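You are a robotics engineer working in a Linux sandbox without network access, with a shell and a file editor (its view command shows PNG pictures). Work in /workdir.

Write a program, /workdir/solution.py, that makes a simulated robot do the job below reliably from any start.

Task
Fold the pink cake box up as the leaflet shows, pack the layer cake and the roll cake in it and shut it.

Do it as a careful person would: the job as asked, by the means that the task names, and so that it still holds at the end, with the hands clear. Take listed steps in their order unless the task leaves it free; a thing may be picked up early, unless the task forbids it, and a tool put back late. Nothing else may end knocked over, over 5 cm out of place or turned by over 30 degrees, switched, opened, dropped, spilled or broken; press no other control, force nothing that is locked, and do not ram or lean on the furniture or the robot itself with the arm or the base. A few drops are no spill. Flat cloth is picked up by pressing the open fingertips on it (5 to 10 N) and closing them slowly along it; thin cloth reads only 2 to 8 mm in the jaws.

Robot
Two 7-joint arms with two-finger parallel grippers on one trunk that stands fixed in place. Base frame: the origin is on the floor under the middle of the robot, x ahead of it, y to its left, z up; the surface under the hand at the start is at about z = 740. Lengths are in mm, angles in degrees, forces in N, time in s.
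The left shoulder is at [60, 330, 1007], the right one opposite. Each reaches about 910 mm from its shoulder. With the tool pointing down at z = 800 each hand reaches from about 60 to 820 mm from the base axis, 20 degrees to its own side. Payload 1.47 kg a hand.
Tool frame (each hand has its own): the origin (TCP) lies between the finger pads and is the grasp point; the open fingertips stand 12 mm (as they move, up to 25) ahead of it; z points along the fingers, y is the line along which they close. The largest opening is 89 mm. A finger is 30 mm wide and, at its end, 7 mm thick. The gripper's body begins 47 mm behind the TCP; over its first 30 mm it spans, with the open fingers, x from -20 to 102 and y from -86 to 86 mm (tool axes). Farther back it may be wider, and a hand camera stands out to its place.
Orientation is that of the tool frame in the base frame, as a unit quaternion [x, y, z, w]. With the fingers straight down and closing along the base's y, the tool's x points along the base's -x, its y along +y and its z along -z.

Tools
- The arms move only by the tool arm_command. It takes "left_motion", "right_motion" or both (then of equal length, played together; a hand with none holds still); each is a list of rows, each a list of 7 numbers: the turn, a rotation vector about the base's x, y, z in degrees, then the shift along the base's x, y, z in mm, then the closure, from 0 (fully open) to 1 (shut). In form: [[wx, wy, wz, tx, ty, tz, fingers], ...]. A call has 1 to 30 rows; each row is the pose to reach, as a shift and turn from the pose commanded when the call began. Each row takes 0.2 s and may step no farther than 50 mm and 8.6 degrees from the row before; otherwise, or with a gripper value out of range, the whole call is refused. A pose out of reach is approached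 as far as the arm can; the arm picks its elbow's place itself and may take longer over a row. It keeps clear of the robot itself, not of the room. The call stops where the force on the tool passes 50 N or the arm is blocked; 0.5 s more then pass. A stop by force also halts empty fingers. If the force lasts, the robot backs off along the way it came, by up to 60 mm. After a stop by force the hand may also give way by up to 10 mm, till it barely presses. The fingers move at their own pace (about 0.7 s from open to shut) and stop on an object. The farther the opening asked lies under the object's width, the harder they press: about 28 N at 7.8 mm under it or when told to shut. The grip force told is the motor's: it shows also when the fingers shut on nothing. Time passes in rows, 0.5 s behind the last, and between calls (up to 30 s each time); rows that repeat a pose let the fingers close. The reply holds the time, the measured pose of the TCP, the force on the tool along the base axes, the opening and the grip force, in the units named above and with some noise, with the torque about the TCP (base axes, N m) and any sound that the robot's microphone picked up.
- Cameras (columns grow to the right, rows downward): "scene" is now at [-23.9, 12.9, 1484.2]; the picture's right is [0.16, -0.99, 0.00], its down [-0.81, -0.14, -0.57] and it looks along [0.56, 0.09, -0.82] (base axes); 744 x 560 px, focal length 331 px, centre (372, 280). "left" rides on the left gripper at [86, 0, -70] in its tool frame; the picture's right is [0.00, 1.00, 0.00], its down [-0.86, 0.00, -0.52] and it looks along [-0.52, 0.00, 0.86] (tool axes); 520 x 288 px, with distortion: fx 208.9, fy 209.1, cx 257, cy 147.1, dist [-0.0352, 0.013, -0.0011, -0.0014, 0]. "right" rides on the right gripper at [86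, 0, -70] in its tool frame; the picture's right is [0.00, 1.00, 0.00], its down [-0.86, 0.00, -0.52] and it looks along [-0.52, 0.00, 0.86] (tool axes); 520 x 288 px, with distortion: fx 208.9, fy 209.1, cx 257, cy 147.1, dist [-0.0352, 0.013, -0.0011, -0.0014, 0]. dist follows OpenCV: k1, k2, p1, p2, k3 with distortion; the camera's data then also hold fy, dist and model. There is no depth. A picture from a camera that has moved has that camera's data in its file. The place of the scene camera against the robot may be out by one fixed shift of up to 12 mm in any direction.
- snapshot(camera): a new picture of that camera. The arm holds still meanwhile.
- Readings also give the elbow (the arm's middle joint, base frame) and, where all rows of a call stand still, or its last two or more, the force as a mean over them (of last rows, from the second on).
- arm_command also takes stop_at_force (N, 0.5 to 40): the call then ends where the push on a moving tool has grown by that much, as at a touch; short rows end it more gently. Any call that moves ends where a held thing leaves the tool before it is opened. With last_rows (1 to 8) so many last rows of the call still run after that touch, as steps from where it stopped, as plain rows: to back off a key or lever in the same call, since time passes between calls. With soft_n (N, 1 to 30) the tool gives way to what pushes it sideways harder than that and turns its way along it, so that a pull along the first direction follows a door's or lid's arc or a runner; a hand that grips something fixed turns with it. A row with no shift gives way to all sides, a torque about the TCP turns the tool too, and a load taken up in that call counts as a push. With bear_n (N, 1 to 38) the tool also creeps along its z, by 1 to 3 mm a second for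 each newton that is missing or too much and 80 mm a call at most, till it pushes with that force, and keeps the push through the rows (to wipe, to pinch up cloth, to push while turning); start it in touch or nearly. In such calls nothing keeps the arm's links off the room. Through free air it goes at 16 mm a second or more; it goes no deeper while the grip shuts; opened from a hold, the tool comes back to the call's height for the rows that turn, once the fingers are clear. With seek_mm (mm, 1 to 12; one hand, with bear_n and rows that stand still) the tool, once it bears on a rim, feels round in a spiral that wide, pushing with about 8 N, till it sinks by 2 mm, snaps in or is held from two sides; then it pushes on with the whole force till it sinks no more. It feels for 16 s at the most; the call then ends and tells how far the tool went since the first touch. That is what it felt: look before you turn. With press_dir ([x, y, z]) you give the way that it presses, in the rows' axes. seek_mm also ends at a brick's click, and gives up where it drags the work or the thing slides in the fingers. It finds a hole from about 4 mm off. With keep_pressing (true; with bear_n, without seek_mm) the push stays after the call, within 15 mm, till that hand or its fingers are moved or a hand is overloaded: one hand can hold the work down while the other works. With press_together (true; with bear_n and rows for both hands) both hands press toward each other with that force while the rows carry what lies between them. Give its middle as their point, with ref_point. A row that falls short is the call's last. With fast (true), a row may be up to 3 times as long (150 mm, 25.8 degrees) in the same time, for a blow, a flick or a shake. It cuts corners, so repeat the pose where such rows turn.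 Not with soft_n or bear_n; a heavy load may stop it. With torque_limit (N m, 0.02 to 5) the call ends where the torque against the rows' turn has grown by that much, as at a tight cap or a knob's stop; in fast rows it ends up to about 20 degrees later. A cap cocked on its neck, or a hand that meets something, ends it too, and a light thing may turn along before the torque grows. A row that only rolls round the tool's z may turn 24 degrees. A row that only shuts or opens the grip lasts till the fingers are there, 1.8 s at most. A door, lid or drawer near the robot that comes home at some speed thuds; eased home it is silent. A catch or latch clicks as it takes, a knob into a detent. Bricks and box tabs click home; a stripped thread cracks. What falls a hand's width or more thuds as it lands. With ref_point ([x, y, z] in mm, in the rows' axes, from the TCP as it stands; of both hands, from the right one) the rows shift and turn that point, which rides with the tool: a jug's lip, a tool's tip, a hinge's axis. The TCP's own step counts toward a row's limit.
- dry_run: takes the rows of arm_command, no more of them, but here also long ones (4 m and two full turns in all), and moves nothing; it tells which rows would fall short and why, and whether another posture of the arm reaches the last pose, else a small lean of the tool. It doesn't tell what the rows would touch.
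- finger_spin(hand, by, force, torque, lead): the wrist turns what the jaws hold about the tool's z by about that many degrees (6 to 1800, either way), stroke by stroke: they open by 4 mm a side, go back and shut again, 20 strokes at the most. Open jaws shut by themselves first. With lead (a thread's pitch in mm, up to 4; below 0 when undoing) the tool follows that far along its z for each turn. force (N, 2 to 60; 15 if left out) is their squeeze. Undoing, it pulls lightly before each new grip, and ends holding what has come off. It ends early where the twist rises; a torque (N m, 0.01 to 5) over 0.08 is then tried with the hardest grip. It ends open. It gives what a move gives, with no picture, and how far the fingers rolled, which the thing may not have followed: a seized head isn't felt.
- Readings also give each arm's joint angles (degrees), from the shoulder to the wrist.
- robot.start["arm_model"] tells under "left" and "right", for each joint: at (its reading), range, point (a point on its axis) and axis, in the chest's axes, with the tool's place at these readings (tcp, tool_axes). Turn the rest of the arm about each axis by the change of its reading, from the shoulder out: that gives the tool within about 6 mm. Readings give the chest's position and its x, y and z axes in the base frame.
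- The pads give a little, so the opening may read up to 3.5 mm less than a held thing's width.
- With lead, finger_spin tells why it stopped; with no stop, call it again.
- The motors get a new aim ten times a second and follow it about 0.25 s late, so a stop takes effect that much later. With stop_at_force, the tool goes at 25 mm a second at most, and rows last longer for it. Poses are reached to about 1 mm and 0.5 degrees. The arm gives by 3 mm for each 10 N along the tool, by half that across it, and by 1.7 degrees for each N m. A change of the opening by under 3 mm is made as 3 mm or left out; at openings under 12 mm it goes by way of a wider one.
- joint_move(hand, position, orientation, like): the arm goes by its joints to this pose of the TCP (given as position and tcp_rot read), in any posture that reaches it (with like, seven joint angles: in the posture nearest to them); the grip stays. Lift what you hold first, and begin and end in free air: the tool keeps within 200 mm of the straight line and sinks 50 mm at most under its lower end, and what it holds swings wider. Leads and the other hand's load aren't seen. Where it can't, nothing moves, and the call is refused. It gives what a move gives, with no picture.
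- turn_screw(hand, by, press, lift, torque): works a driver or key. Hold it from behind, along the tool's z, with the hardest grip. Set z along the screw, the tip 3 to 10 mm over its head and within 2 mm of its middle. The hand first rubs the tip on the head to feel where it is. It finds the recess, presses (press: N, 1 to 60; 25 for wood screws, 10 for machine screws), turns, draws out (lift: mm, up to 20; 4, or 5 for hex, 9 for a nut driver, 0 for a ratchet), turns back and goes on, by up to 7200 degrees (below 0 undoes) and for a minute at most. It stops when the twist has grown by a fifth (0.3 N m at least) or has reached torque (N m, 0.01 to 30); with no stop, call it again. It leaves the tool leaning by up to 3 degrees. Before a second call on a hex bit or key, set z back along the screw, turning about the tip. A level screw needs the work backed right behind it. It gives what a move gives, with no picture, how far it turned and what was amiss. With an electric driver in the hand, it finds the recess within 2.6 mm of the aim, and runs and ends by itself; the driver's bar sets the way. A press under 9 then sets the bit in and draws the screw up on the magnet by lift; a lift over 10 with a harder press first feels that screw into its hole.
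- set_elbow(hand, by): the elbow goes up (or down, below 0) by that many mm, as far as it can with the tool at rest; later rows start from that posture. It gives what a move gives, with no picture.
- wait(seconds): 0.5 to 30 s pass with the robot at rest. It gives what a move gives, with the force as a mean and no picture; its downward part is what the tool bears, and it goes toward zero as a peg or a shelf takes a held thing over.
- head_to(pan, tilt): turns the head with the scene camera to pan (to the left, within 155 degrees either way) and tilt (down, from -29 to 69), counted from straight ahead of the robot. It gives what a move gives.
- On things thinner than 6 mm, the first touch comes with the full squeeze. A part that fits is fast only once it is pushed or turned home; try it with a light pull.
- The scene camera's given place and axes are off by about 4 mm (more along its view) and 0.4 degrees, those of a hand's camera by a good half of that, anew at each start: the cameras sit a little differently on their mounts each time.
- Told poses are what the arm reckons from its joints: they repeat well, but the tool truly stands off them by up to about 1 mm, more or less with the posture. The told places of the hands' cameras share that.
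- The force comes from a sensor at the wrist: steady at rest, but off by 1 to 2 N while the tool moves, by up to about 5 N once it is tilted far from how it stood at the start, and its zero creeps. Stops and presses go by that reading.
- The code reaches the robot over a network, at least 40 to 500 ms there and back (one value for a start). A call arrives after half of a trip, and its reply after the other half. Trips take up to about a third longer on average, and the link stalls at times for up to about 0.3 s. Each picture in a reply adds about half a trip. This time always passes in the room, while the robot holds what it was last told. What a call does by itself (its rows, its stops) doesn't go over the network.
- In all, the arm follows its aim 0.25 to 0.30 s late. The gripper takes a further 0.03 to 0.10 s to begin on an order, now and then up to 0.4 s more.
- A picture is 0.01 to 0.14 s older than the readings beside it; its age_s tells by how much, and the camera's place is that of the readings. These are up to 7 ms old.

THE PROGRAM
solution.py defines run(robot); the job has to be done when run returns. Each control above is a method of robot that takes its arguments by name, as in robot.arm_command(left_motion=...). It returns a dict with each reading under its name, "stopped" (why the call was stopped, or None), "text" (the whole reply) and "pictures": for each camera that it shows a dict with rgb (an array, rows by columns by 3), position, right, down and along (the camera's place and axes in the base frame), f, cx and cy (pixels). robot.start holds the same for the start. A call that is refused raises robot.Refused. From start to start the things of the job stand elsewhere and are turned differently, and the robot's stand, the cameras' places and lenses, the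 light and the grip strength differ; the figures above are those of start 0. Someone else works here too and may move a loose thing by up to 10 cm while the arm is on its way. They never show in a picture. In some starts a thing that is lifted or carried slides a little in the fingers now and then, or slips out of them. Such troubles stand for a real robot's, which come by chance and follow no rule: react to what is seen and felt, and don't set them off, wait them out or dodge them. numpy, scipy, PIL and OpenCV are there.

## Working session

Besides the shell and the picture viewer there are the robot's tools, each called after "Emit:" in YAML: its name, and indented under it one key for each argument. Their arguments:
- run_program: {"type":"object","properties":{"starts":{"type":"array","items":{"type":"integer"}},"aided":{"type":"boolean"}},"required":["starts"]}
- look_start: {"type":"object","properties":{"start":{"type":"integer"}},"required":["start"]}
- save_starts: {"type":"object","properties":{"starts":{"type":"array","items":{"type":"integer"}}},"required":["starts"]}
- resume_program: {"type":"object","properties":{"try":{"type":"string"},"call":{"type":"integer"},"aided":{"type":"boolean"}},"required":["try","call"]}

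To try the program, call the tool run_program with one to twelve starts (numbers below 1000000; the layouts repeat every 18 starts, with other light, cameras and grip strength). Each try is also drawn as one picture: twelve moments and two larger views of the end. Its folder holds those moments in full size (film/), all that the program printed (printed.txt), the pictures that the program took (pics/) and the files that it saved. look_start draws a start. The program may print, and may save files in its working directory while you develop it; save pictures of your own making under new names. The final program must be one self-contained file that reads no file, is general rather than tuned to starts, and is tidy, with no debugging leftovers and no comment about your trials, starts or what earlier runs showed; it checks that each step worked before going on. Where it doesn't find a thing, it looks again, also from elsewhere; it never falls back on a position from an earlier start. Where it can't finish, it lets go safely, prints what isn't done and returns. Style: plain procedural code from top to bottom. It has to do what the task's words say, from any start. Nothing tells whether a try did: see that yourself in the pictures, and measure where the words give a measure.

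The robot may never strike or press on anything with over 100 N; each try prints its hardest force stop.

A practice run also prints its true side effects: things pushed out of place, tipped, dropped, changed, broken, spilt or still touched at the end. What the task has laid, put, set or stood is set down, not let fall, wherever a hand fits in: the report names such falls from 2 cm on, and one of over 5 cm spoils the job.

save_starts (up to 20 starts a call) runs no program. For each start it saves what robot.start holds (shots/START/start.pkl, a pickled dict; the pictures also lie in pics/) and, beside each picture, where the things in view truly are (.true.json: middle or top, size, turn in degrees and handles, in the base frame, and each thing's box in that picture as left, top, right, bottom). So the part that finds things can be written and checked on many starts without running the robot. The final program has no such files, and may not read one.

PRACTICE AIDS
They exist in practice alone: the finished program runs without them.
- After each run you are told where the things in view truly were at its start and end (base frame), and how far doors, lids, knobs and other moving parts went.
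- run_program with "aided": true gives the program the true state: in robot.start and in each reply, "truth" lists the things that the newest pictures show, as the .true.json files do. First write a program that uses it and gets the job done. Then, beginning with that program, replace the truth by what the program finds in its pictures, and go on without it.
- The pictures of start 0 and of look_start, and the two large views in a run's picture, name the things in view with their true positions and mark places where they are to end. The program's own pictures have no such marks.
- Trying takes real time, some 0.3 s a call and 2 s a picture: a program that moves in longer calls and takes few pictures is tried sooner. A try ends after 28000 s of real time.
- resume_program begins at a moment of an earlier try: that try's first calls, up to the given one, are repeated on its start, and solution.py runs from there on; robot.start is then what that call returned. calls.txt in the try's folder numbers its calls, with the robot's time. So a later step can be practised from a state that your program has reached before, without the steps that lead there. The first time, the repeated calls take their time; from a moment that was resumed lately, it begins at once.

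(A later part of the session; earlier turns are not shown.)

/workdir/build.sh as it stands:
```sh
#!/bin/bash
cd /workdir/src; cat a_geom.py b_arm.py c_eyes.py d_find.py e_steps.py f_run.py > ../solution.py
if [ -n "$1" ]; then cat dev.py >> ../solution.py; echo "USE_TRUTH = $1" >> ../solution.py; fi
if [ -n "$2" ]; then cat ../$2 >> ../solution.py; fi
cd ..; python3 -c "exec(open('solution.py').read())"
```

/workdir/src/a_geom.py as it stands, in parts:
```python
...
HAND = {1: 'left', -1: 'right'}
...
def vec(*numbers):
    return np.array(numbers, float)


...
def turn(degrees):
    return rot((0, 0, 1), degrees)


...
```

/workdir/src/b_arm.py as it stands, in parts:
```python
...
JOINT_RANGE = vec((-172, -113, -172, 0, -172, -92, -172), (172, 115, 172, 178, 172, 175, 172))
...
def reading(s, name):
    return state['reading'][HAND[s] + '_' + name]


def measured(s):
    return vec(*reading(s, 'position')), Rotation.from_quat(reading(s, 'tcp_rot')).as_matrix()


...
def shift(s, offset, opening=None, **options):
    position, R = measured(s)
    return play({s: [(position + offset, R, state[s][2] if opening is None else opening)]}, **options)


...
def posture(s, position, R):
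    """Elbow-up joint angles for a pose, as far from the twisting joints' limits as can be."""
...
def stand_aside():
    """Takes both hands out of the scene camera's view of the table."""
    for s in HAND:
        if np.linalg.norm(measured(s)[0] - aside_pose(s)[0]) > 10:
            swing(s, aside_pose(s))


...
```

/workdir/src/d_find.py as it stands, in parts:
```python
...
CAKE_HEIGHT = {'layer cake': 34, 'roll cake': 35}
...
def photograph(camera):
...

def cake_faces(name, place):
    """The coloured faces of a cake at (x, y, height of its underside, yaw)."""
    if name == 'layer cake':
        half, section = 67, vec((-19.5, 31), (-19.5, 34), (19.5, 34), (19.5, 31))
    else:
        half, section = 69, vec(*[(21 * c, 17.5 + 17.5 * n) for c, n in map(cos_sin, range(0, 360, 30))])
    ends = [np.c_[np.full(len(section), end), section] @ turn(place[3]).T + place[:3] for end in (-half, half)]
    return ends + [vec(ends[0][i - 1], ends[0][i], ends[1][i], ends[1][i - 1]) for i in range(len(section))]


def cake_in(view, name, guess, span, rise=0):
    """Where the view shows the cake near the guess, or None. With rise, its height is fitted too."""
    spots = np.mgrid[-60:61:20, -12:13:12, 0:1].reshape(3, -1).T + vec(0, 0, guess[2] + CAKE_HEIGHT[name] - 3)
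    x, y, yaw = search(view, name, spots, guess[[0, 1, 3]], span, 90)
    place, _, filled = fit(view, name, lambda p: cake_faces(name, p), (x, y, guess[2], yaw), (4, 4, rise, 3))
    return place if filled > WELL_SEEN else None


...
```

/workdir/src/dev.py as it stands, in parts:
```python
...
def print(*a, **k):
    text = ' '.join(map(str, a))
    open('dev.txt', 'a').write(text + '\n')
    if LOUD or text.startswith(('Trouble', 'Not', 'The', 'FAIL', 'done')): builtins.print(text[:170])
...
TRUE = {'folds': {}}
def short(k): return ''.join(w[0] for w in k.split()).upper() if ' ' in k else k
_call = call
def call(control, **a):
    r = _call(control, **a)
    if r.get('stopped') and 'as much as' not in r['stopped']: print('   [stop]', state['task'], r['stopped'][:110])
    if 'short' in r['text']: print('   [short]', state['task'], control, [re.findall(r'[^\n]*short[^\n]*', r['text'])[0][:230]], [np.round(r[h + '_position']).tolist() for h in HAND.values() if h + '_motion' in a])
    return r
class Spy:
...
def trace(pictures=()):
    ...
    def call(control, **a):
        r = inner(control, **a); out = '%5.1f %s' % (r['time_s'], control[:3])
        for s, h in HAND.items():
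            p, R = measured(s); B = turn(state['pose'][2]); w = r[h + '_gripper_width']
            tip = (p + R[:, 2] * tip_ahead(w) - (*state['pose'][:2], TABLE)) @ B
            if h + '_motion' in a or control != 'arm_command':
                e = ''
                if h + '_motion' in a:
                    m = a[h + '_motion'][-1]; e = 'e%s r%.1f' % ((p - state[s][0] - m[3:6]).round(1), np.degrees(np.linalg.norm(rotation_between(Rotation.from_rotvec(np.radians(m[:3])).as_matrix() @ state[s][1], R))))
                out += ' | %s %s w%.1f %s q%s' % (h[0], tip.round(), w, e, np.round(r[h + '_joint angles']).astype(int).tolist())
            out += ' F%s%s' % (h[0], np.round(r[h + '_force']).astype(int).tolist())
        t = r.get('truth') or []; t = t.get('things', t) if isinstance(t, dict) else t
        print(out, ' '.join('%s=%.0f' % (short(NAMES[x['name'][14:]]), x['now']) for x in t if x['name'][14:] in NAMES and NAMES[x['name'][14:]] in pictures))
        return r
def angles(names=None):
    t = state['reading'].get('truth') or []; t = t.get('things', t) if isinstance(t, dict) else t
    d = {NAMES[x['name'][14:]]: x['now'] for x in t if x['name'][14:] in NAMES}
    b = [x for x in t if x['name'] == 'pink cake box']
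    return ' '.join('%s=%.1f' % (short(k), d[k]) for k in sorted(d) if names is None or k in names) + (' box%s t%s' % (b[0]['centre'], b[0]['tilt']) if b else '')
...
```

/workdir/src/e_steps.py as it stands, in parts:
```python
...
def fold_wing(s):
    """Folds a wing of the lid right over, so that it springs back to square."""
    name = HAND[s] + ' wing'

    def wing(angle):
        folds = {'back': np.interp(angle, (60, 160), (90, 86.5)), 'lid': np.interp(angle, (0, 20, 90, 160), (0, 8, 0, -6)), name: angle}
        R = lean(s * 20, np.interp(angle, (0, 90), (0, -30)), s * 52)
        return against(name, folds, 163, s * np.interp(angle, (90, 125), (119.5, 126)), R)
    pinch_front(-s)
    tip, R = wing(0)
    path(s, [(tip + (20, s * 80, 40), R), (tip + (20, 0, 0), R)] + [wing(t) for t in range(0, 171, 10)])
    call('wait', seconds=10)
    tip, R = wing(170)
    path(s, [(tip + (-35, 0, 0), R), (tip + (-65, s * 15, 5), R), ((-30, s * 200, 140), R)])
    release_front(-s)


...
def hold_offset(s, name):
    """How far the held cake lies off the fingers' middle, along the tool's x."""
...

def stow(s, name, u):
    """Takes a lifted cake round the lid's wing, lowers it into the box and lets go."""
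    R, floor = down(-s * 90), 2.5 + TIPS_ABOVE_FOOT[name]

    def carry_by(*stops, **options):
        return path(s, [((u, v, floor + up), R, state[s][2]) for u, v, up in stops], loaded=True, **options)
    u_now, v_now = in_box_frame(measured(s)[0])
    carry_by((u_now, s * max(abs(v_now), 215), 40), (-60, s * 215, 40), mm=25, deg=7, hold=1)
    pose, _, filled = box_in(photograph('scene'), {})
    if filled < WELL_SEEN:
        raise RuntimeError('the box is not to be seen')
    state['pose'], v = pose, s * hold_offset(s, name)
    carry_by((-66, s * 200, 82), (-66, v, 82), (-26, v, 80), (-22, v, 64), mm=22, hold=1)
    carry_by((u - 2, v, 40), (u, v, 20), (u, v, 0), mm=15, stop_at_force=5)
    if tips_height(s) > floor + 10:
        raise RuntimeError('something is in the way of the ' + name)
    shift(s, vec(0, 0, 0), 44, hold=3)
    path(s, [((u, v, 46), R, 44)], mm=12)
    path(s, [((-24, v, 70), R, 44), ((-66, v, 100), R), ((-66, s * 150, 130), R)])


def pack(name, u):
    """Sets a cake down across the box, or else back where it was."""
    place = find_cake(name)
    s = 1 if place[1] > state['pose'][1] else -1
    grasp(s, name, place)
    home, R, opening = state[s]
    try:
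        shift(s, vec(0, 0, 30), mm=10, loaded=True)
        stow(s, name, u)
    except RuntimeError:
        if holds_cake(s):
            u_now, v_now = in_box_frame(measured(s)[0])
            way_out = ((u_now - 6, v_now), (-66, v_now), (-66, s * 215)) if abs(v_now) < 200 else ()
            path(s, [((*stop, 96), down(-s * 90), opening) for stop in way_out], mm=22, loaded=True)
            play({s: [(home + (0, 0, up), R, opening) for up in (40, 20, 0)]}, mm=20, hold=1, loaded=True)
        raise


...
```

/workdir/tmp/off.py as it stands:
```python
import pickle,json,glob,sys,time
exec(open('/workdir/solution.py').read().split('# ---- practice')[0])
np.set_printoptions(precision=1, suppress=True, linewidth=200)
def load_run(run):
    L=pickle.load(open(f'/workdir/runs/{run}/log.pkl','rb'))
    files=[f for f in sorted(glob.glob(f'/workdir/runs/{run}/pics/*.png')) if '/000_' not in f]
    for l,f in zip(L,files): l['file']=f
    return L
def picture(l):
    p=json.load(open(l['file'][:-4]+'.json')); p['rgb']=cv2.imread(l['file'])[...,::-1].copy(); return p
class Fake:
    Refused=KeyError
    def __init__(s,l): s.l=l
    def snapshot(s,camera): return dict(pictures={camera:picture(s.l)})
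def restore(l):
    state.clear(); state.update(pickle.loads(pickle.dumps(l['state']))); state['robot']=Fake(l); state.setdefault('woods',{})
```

```bash
cd /workdir && python3 - <<'E'
p='src/e_steps.py'; s=open(p).read()
s=s.replace("[wing(t) for t in range(0, 171, 10)])\n    call('wait', seconds=10)\n    tip, R = wing(170)","[wing(t) for t in np.linspace(0, 164, 18)])\n    call('wait', seconds=10)\n    tip, R = wing(164)")
open(p,'w').write(s)
E
cat > tmp/e3.py <<'E'
exec(open('/workdir/tmp/off.py').read())
for run in sorted(glob.glob('runs/083_start*')):
  L=load_run(run[5:]); out=[]
  for l in L:
    if l['task'] in('pack the roll cake',) and l['camera']=='scene': last=l
  t=last['true']; p=t['pose']
  for n in CAKE_HEIGHT:
    if n in t: out.append(np.r_[(t[n][:2]-p[:2])@turn(p[2])[:2,:2],(t[n][3]-p[2])%180-90])
  print(run,*out,'pose err',last['state']['pose']-p)
E
python3 tmp/e3.py; grep -E "(left|right) (layer|roll) .* 7[78][0-9]\. " runs/083_start*/dev.txt | cut -c10-120
```

```text
runs/083_start0 [38.   1.7 -1. ] [-23.1   5.6   1. ] pose err [-3.1  0.   0. ]
runs/083_start10 [41.1  5.3  0. ] [-20.9   6.4  -1. ] pose err [-3.6  1.6 -0.4]
runs/083_start11 [ 35.7 -13.4  -5. ] [-26.8 -17.3   1. ] pose err [-0.9 -2.4  0.9]
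runs/083_start12 [41.  4.  0.] [-22.   4.   0.] pose err [-3.8  0.9  0.2]
runs/083_start13 [38.8  6.4  2. ] [-21.2   5.3   0. ] pose err [-2.1  3.6  0.3]
runs/083_start14 [41.9  6.7  0. ] [-21.1   3.6   0. ] pose err [-2.1  0.9 -0.4]
runs/083_start15 [40.8  4.1  0. ] [-21.2   2.9   0. ] pose err [-0.2  2.6 -0.5]
runs/083_start16 [40.8  4.1  0. ] [-21.2   2.9   0. ] pose err [-0.2  2.6 -0.5]
runs/083_start3 [41. -1.  0.] [-21.   1.   1.] pose err [-2.5 -0.8  0.6]
runs/083_start6 [40.9  3.4  0. ] [-22.1   3.2   0. ] pose err [-2.4 -0.9 -0.3]
runs/083_start7 [42.3 -3.8  0. ] [-18.1   1.1   0. ] pose err [ 0.6 -1.6 -0.2]
runs/083_start9 [42.  4.  0.] [-22.   5.   0.] pose err [-2.1 -0.6 -0.1]
start0/dev.txt:      left layer [375. 280. 780. -91.] err [-0.9 -0.3  1.9 -1.6]
start0/dev.txt:      right roll  [ 370. -152.  782.   90.] err [-0.7 -6.2  0.3 -0. ]
start10/dev.txt:      left layer [379. 219. 782. -90.] err [ 0.6 -3.4  0.2 -1.1]
start10/dev.txt:      right roll  [ 378. -216.  782.   91.] err [-2.2 -4.   0.1  0. ]
start11/dev.txt:      left layer [364. 211. 783.  92.] err [-3.2 -2.5 -0.9 -4.4]
start12/dev.txt:      left layer [379. 219. 782. -90.] err [-0.7 -4.3  0.4 -2.3]
start12/dev.txt:      right roll  [ 377. -217.  776.   90.] err [-3.1 -3.4  6.3 -2.3]
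start13/dev.txt:      left layer [387. 221. 782.  88.] err [ 0.3 -4.3  0.7 -1.8]
start13/dev.txt:      right roll  [ 369. -218.  782.   88.] err [-1.1 -1.3 -0.  -0.7]
start14/dev.txt:      left layer [402. 223. 782.  89.] err [-0.9 -5.5  0.9  0.1]
start14/dev.txt:      right roll  [ 391. -217.  782.  -91.] err [-0.9 -3.7  1.  -0.7]
start15/dev.txt:      left layer [389. 219. 782. -92.] err [ 0.6 -3.7  0.6 -2. ]
start15/dev.txt:      right roll  [ 368. -217.  776.   87.] err [ 2.4 -0.4  5.9  1.3]
start3/dev.txt:      left layer [397. 217. 782. -90.] err [ 2.1 -0.7 -0.2 -1.5]
start3/dev.txt:      right roll  [ 401. -218.  782.  -89.] err [ 2.7 -1.   0.3 -0.2]
start6/dev.txt:      left layer [406. 220. 782. -94.] err [ 0.6 -5.1  0.4 -0.8]
start6/dev.txt:      right roll  [ 387. -217.  775.  -92.] err [-3.6 -2.6  7.6 -0.7]
start7/dev.txt:      left layer [413. 212. 782. -92.] err [-5.9  1.6  0.1 -1.3]
start7/dev.txt:      right roll  [ 395. -218.  782.  -93.] err [-0.5 -2.   0.  -0.7]
start9/dev.txt:      left layer [378. 225. 782.  90.] err [-0.4 -3.2  0.3  1.4]
start9/dev.txt:      right roll  [ 378. -209.  781.  -90.] err [ 0.4 -6.5  1.2  1.5]
```

```bash
cd /workdir && ./build.sh False && cat > tmp/e4.py <<'E'
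exec(open('/workdir/tmp/off.py').read())
src=open('/workdir/src/d_find.py').read(); body=src[src.index('def cake_faces'):src.index('def cake_in')]
items=[]
for run in sorted(glob.glob('runs/083_start*')):
  L=load_run(run[5:])
  for l in L:
    if l['task'].startswith('pack') and l['camera']!='scene':
        n=l['task'][9:]
        if n in l['true']: 
            restore(l); items.append((run,n,l,photograph(l['camera'])))
for halves in ((67,69),(70,66),(69,67)):
    exec(body.replace('67,','%d,'%halves[0]).replace('69,','%d,'%halves[1]))
    res={}
    for run,n,l,view in items:
        t=l['true'][n]; s=1 if l['camera']=='left' else -1; p,R,o=l['state'][s]
        held=t[2]>765; high=p[2]>860
        guess=vec(*(p[:2] if held else t[:2]+3),t[2],t[3])
        seen=cake_in(view,n,guess,(40,40),0 if held else 3)
        if seen is None: continue
        res.setdefault((n,'held' if held else 'high' if high else 'low'),[]).append((seen[:3]-t[:3])@R[:,:2])
    print(halves)
    for k,v in sorted(res.items()): print('  ',k,len(v),np.mean(v,0),np.std(v,0))
E
python3 tmp/e4.py
```

```text
(67, 69)
   ('layer cake', 'held') 11 [3.  0.6] [3.2 2.4]
   ('layer cake', 'high') 11 [ 3.1 -0.5] [2.4 1.9]
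   ('layer cake', 'low') 11 [ 3.2 -0.1] [2.4 1.8]
   ('roll cake', 'held') 10 [-3.7 -0.5] [1.9 1.6]
   ('roll cake', 'high') 13 [ 0.5 -0.2] [3.  1.6]
   ('roll cake', 'low') 14 [0.9 0.2] [1.8 1.4]
(70, 66)
   ('layer cake', 'held') 11 [0.6 0.7] [4.  2.9]
   ('layer cake', 'high') 11 [ 0.6 -0.8] [2.6 2. ]
   ('layer cake', 'low') 11 [ 0.7 -0.2] [2.3 1.9]
   ('roll cake', 'held') 10 [-1.2 -0.4] [2.1 1.7]
   ('roll cake', 'high') 13 [ 3.2 -0.3] [3.8 1.6]
   ('roll cake', 'low') 14 [3.1 0.2] [3.  1.4]
(69, 67)
   ('layer cake', 'held') 11 [3.  0.6] [3.2 2.4]
   ('layer cake', 'high') 11 [ 3.1 -0.5] [2.4 1.9]
   ('layer cake', 'low') 11 [ 3.2 -0.1] [2.4 1.8]
   ('roll cake', 'held') 10 [-2.1 -0.4] [2.2 1.7]
   ('roll cake', 'high') 13 [ 2.6 -0.3] [3.  1.6]
   ('roll cake', 'low') 14 [2.4 0.2] [2.7 1.4]
```

```bash
cd /workdir && grep -E "\[short\]|Trouble|The (left|right)|\[stop\]" runs/083_start*/dev.txt | grep -v "held thing left" | cut -c10-330
```

```text
start0/dev.txt:   [short] move the box back arm_command ['right hand out of reach, approached as far as the arm can: row 1 (row 1: joint 1 at its end (1 is at the shoulder); short by 12.0 mm and 0.0 degrees)'] [[350.0, -24.0, 796.0]]
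start0/dev.txt:Trouble while trying to move the box back: a hand fell short of its pose
start0/dev.txt:   [short] move the box back arm_command ['right hand out of reach, approached as far as the arm can: row 4 (row 4: joint 1, 7 at its end (1 is at the shoulder); short by 11.0 mm and 0.0 degrees)'] [[350.0, -26.0, 970.0]]
start10/dev.txt:   [short] shut the lid arm_command ['right hand out of reach, approached as far as the arm can: row 7 (row 7: the arm would meet the other arm; short by 25.0 mm and 0.0 degrees)'] [[323.0, 3.0, 912.0]]
start10/dev.txt:Trouble while trying to shut the lid: a hand fell short of its pose
start11/dev.txt:Trouble while trying to pack the roll cake: the fingers came down on top of the roll cake
start11/dev.txt:Trouble while trying to shut the lid: a hand fell short of its pose
start11/dev.txt:The left hand could not move away freely: a hand fell short of its pose
start11/dev.txt:   [short] shut the lid arm_command ['right hand out of reach, approached as far as the arm can: row 3 (row 3: the arm would meet the other arm; short by 33.0 mm and 0.0 degrees)'] [[245.0, 3.0, 914.0]]
start11/dev.txt:The right hand could not move away freely: a hand fell short of its pose
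start12/dev.txt:   [short] fold the left wall arm_command ['right hand out of reach, approached as far as the arm can: row 15 (row 15: joint 6, 7 at its end (1 is at the shoulder); short by 3.0 mm and 4.0 degrees)'] [[314.0, -110.0, 886.0]]
start12/dev.txt:Trouble while trying to fold the left wall: a hand fell short of its pose
start12/dev.txt:   [short] fold the left wall arm_command ['right hand out of reach, approached as far as the arm can: row 1 (row 1: joint 6, 7 at its end (1 is at the shoulder); short by 9.0 mm and 0.0 degrees)'] [[312.0, -109.0, 897.0]]
start12/dev.txt:The right hand could not move away freely: a hand fell short of its pose
start15/dev.txt:   [short] shut the lid arm_command ['left hand out of reach, approached as far as the arm can: row 7 (row 7: the arm would meet the other arm; short by 23.0 mm and 0.0 degrees)'] [[330.0, 5.0, 913.0]]
start15/dev.txt:Trouble while trying to shut the lid: a hand fell short of its pose
```

```bash
cd /workdir && python3 - <<'E'
p='src/d_find.py'; s=open(p).read()
s=s.replace("half, section = 67,","half, section = 70,")
open(p,'w').write(s)
p='src/e_steps.py'; s=open(p).read()
s=s.replace('''def stow(s, name, u):
    """Takes a lifted cake round the lid's wing, lowers it into the box and lets go."""''','''def stow(s, name, u, first_offset):
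    """Takes a lifted cake round the lid's wing, allows for any sliding in the fingers, lowers it and lets go."""''')
s=s.replace("state['pose'], v = pose, s * hold_offset(s, name)","state['pose'], v = pose, s * (hold_offset(s, name) - first_offset)")
s=s.replace("""    try:
        shift(s, vec(0, 0, 30), mm=10, loaded=True)
        stow(s, name, u)""","""    try:
        first_offset = hold_offset(s, name)
        shift(s, vec(0, 0, 30), mm=10, loaded=True)
        stow(s, name, u, first_offset)""")
open(p,'w').write(s)
p='src/dev.py'; s=open(p).read()
s=s.replace("""    if r.get('stopped') and""","""    for s, h in HAND.items():
        q = vec(*r[h + '_joint angles']); m = np.minimum(q - JOINT_RANGE[0], JOINT_RANGE[1] - q)
        if m.min() < TIGHT.get(s, (99,))[0]: TIGHT[s] = (m.min(), int(m.argmin()) + 1, q.round().astype(int).tolist())
    if r.get('stopped') and""")
s=s.replace("_call = call\n","_call = call\nTIGHT = {}\n")
s+='''
_park = park
def park(*sides):
    _park(*sides)
    for s in sides:
        q = vec(*reading(s, 'joint angles')); d = q - posture(s, *measured(s)); t = TIGHT.pop(s, (99,))
        if np.abs(d).max() > 30 or t[0] < 12: print('          post', HAND[s], q.round().astype(int).tolist(), 'off %.0f' % np.abs(d).max(), 'tight %.0f j%d %s' % t if t[0] < 12 else '')
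_roll = roll_inner_wall
def roll_inner_wall(s):
    ok = _roll(s); print('      firm', ok, angles([HAND[s] + k for k in (' top', ' inner', ' outer')])); return ok
_tuck_in = tuck_in
def tuck_in(s):
    global play
    inner = play
    def play(paths, **k):
        r = inner(paths, **k)
        if k.get('mm') in (3, 4): print('      tuck', np.round(reading(s, 'force')), angles(['lid', 'tuck', 'front']))
        return r
    try: _tuck_in(s)
    finally: play = inner
_dev_run = run
def run(robot):
    _dev_run(robot)
    print('done', *('%s %s' % (n[:5], np.r_[(TRUE[n][:2] - TRUE['pose'][:2]) @ turn(TRUE['pose'][2])[:2, :2], (TRUE[n][3] - TRUE['pose'][2]) % 180 - 90]) for n in CAKE_HEIGHT if n in TRUE))
    stand_aside(); call('head_to', pan=150, tilt=-20); photograph('scene'); photograph('left'); photograph('right')
'''
open(p,'w').write(s)
E
./build.sh False; python3 stub.py 0 -c 2>&1 | tail; cat stub.py | head -80
```

```text
[403.  80.] [303.   0.] [410.   0.] [450.  54.] The box is folded, packed and shut.
682.200000000001 []
   ('fold the right ears', 'roll cake', 'cake') 8 627 right [ 511. -152.  776.]
   ('fold the right ears', 'roll cake', 'board') 17 627 right [ 511. -152.  776.]
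"""offline smoke test: kinematic robot, perception stubbed"""
import sys, json, pickle
exec(open('/workdir/solution.py').read().split('# ---- practice')[0])
np.set_printoptions(precision=1, suppress=True, linewidth=200)
n = int(sys.argv[1]) if len(sys.argv) > 1 else 7
st0 = pickle.load(open(f'/workdir/shots/{n}/start.pkl', 'rb'))
T = {x['name']: x for m in (n + 18, n) for x in json.load(open(f'/workdir/shots/{m}/pics/000_scene.true.json'))['things']}
TRACE = []
class Robot:
    class Refused(Exception): pass
    start = st0; t = 0
    def __init__(s): s.p = {h: [vec(*st0[h + '_position']), Rotation.from_quat(st0[h + '_tcp_rot']).as_matrix(), 89] for h in HAND.values()}
    def reply(s, stopped=None):
        r = dict(stopped=stopped, time_s=s.t)
        for h, (p, R, w) in s.p.items(): r.update({h + '_position': p.tolist(), h + '_tcp_rot': Rotation.from_matrix(R).as_quat().tolist(), h + '_gripper_width': 6.4, h + '_gripper_force': 3, h + '_force': [0, 0, 0]})
        return r
    def arm_command(s, **a):
        json.dumps(a); N = 0
        for h in HAND.values():
            rows = a.get(h + '_motion')
            if rows is None: continue
            N = len(rows); assert 1 <= N <= 30
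            p0, R0, _ = s.p[h]; last = s.p[h]
            for r in rows:
                cur = [p0 + r[3:6], Rotation.from_rotvec(np.radians(r[:3])).as_matrix() @ R0, 89 * (1 - r[6])]
                assert 0 <= r[6] <= 1, r; assert np.linalg.norm(cur[0] - last[0]) <= 50; assert np.degrees(np.linalg.norm(rotation_between(last[1], cur[1]))) <= 8.6
                last = cur; TRACE.append((state['task'], h, *cur, state['pose'].copy(), dict(state['folds']), False))
            s.p[h] = last
        s.t += N * 0.2 + 0.8
        return s.reply('as much as was asked' if a.get('stop_at_force') in (3,) else None)
    def joint_move(s, hand, position, orientation, like):
        json.dumps([position, orientation, like]); s.p[hand][:2] = vec(*position), Rotation.from_quat(orientation).as_matrix(); s.t += 3
        TRACE.append((state['task'], hand, *s.p[hand], state['pose'].copy(), dict(state['folds']), like)); return s.reply()
    def wait(s, seconds): s.t += seconds; return s.reply()
    def __getattr__(s, k): return lambda **a: s.reply()
    def snapshot(s, camera): return dict(pictures={camera: st0['pictures'][camera]})
b = T['pink cake box']; POSE = vec(*b['centre'][:2], b['yaw'] + 90)
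def look(expected=(), **k):
    if 'edge' not in state: state['pose'] = POSE
    state['folds'].update(expected)
_drag = drag
def drag():
    _drag(); state['pose'] = state['pose'] + (np.clip(max(overhang(50), overhang(-50)) - 24, -65, 40), 0, 0)
def survey():
    state['edge'] = (301, 399, 253, 350, 407, 293, 353, 351, 279, 248, 287, 250, 284, 287, 347, 259, 353, 353)[n]
    s = 1 if state['pose'][1] > 40 else -1; above = (*state['pose'][:2], 0)
    for way in (1, -1): play({s: [waypoint((30, 0, 240), down(), 0, above), waypoint((30, way * 15, 240), down(90 * way, 6), 0, above)]}, hold=2)
    park(s)
def find_cake(name):
    stand_aside(); return vec(*T[name]['centre'][:2], 752, T[name]['yaw']) + sum(np.r_[d * k, 0] for _, nm, d, k in state['pushes'] if nm == name and 'pack' not in state['task'])
def cake_in(view, name, guess, *a): return guess.copy()
def holds(*a): pass
def holds_cake(s): return True
def packed(name, *a): state['packed'][name] = vec(*state['pose'][:2], 742, 90); return True
def lid_shut(): path(1, [((-22, 230, 50), lean(0, 0, 55))], hold=2); park(1); return True
def ears_folded(s): return True
def say(*a): pass
_riw = roll_inner_wall
def roll_inner_wall(s): _riw(s); return True
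def box_in(view, e, *a): return state['pose'], {**state['folds'], **e}, 1
if '-y0' in sys.argv:
    _rp = roomy_pose
    def roomy_pose(xs, liked, *a, **k): return _rp(xs, liked, *a, **k) * (1, len(xs) == 1, 1)
_attempt = attempt
def attempt(what, *a, **k):
    _attempt(what, *a, **k)
    if 'move the box' in what or 'lift' in what or 'raise the front' in what: print(state['pose'][:2].round(), end=' ')
    if '-v' in sys.argv: print(int(R.t), what, state['pose'])
R = Robot(); run(R); print(R.t, state['pushes'])

if '-r' in sys.argv:
    Q = {}; worst = {}
    for k, (task, h, p, Rm, w, pose, folds, like) in enumerate(TRACE):
        sd = 1 if h == 'left' else -1
        if like: Q[h] = vec(*like)
        q = Q[h]
        for it in range(12):
            tcp, ax, pts, axes = forward(sd, q)
            e = np.r_[(p - tcp) / 300, rotation_between(ax, Rm)]
            if it and np.linalg.norm(e) < 1e-3: break
```

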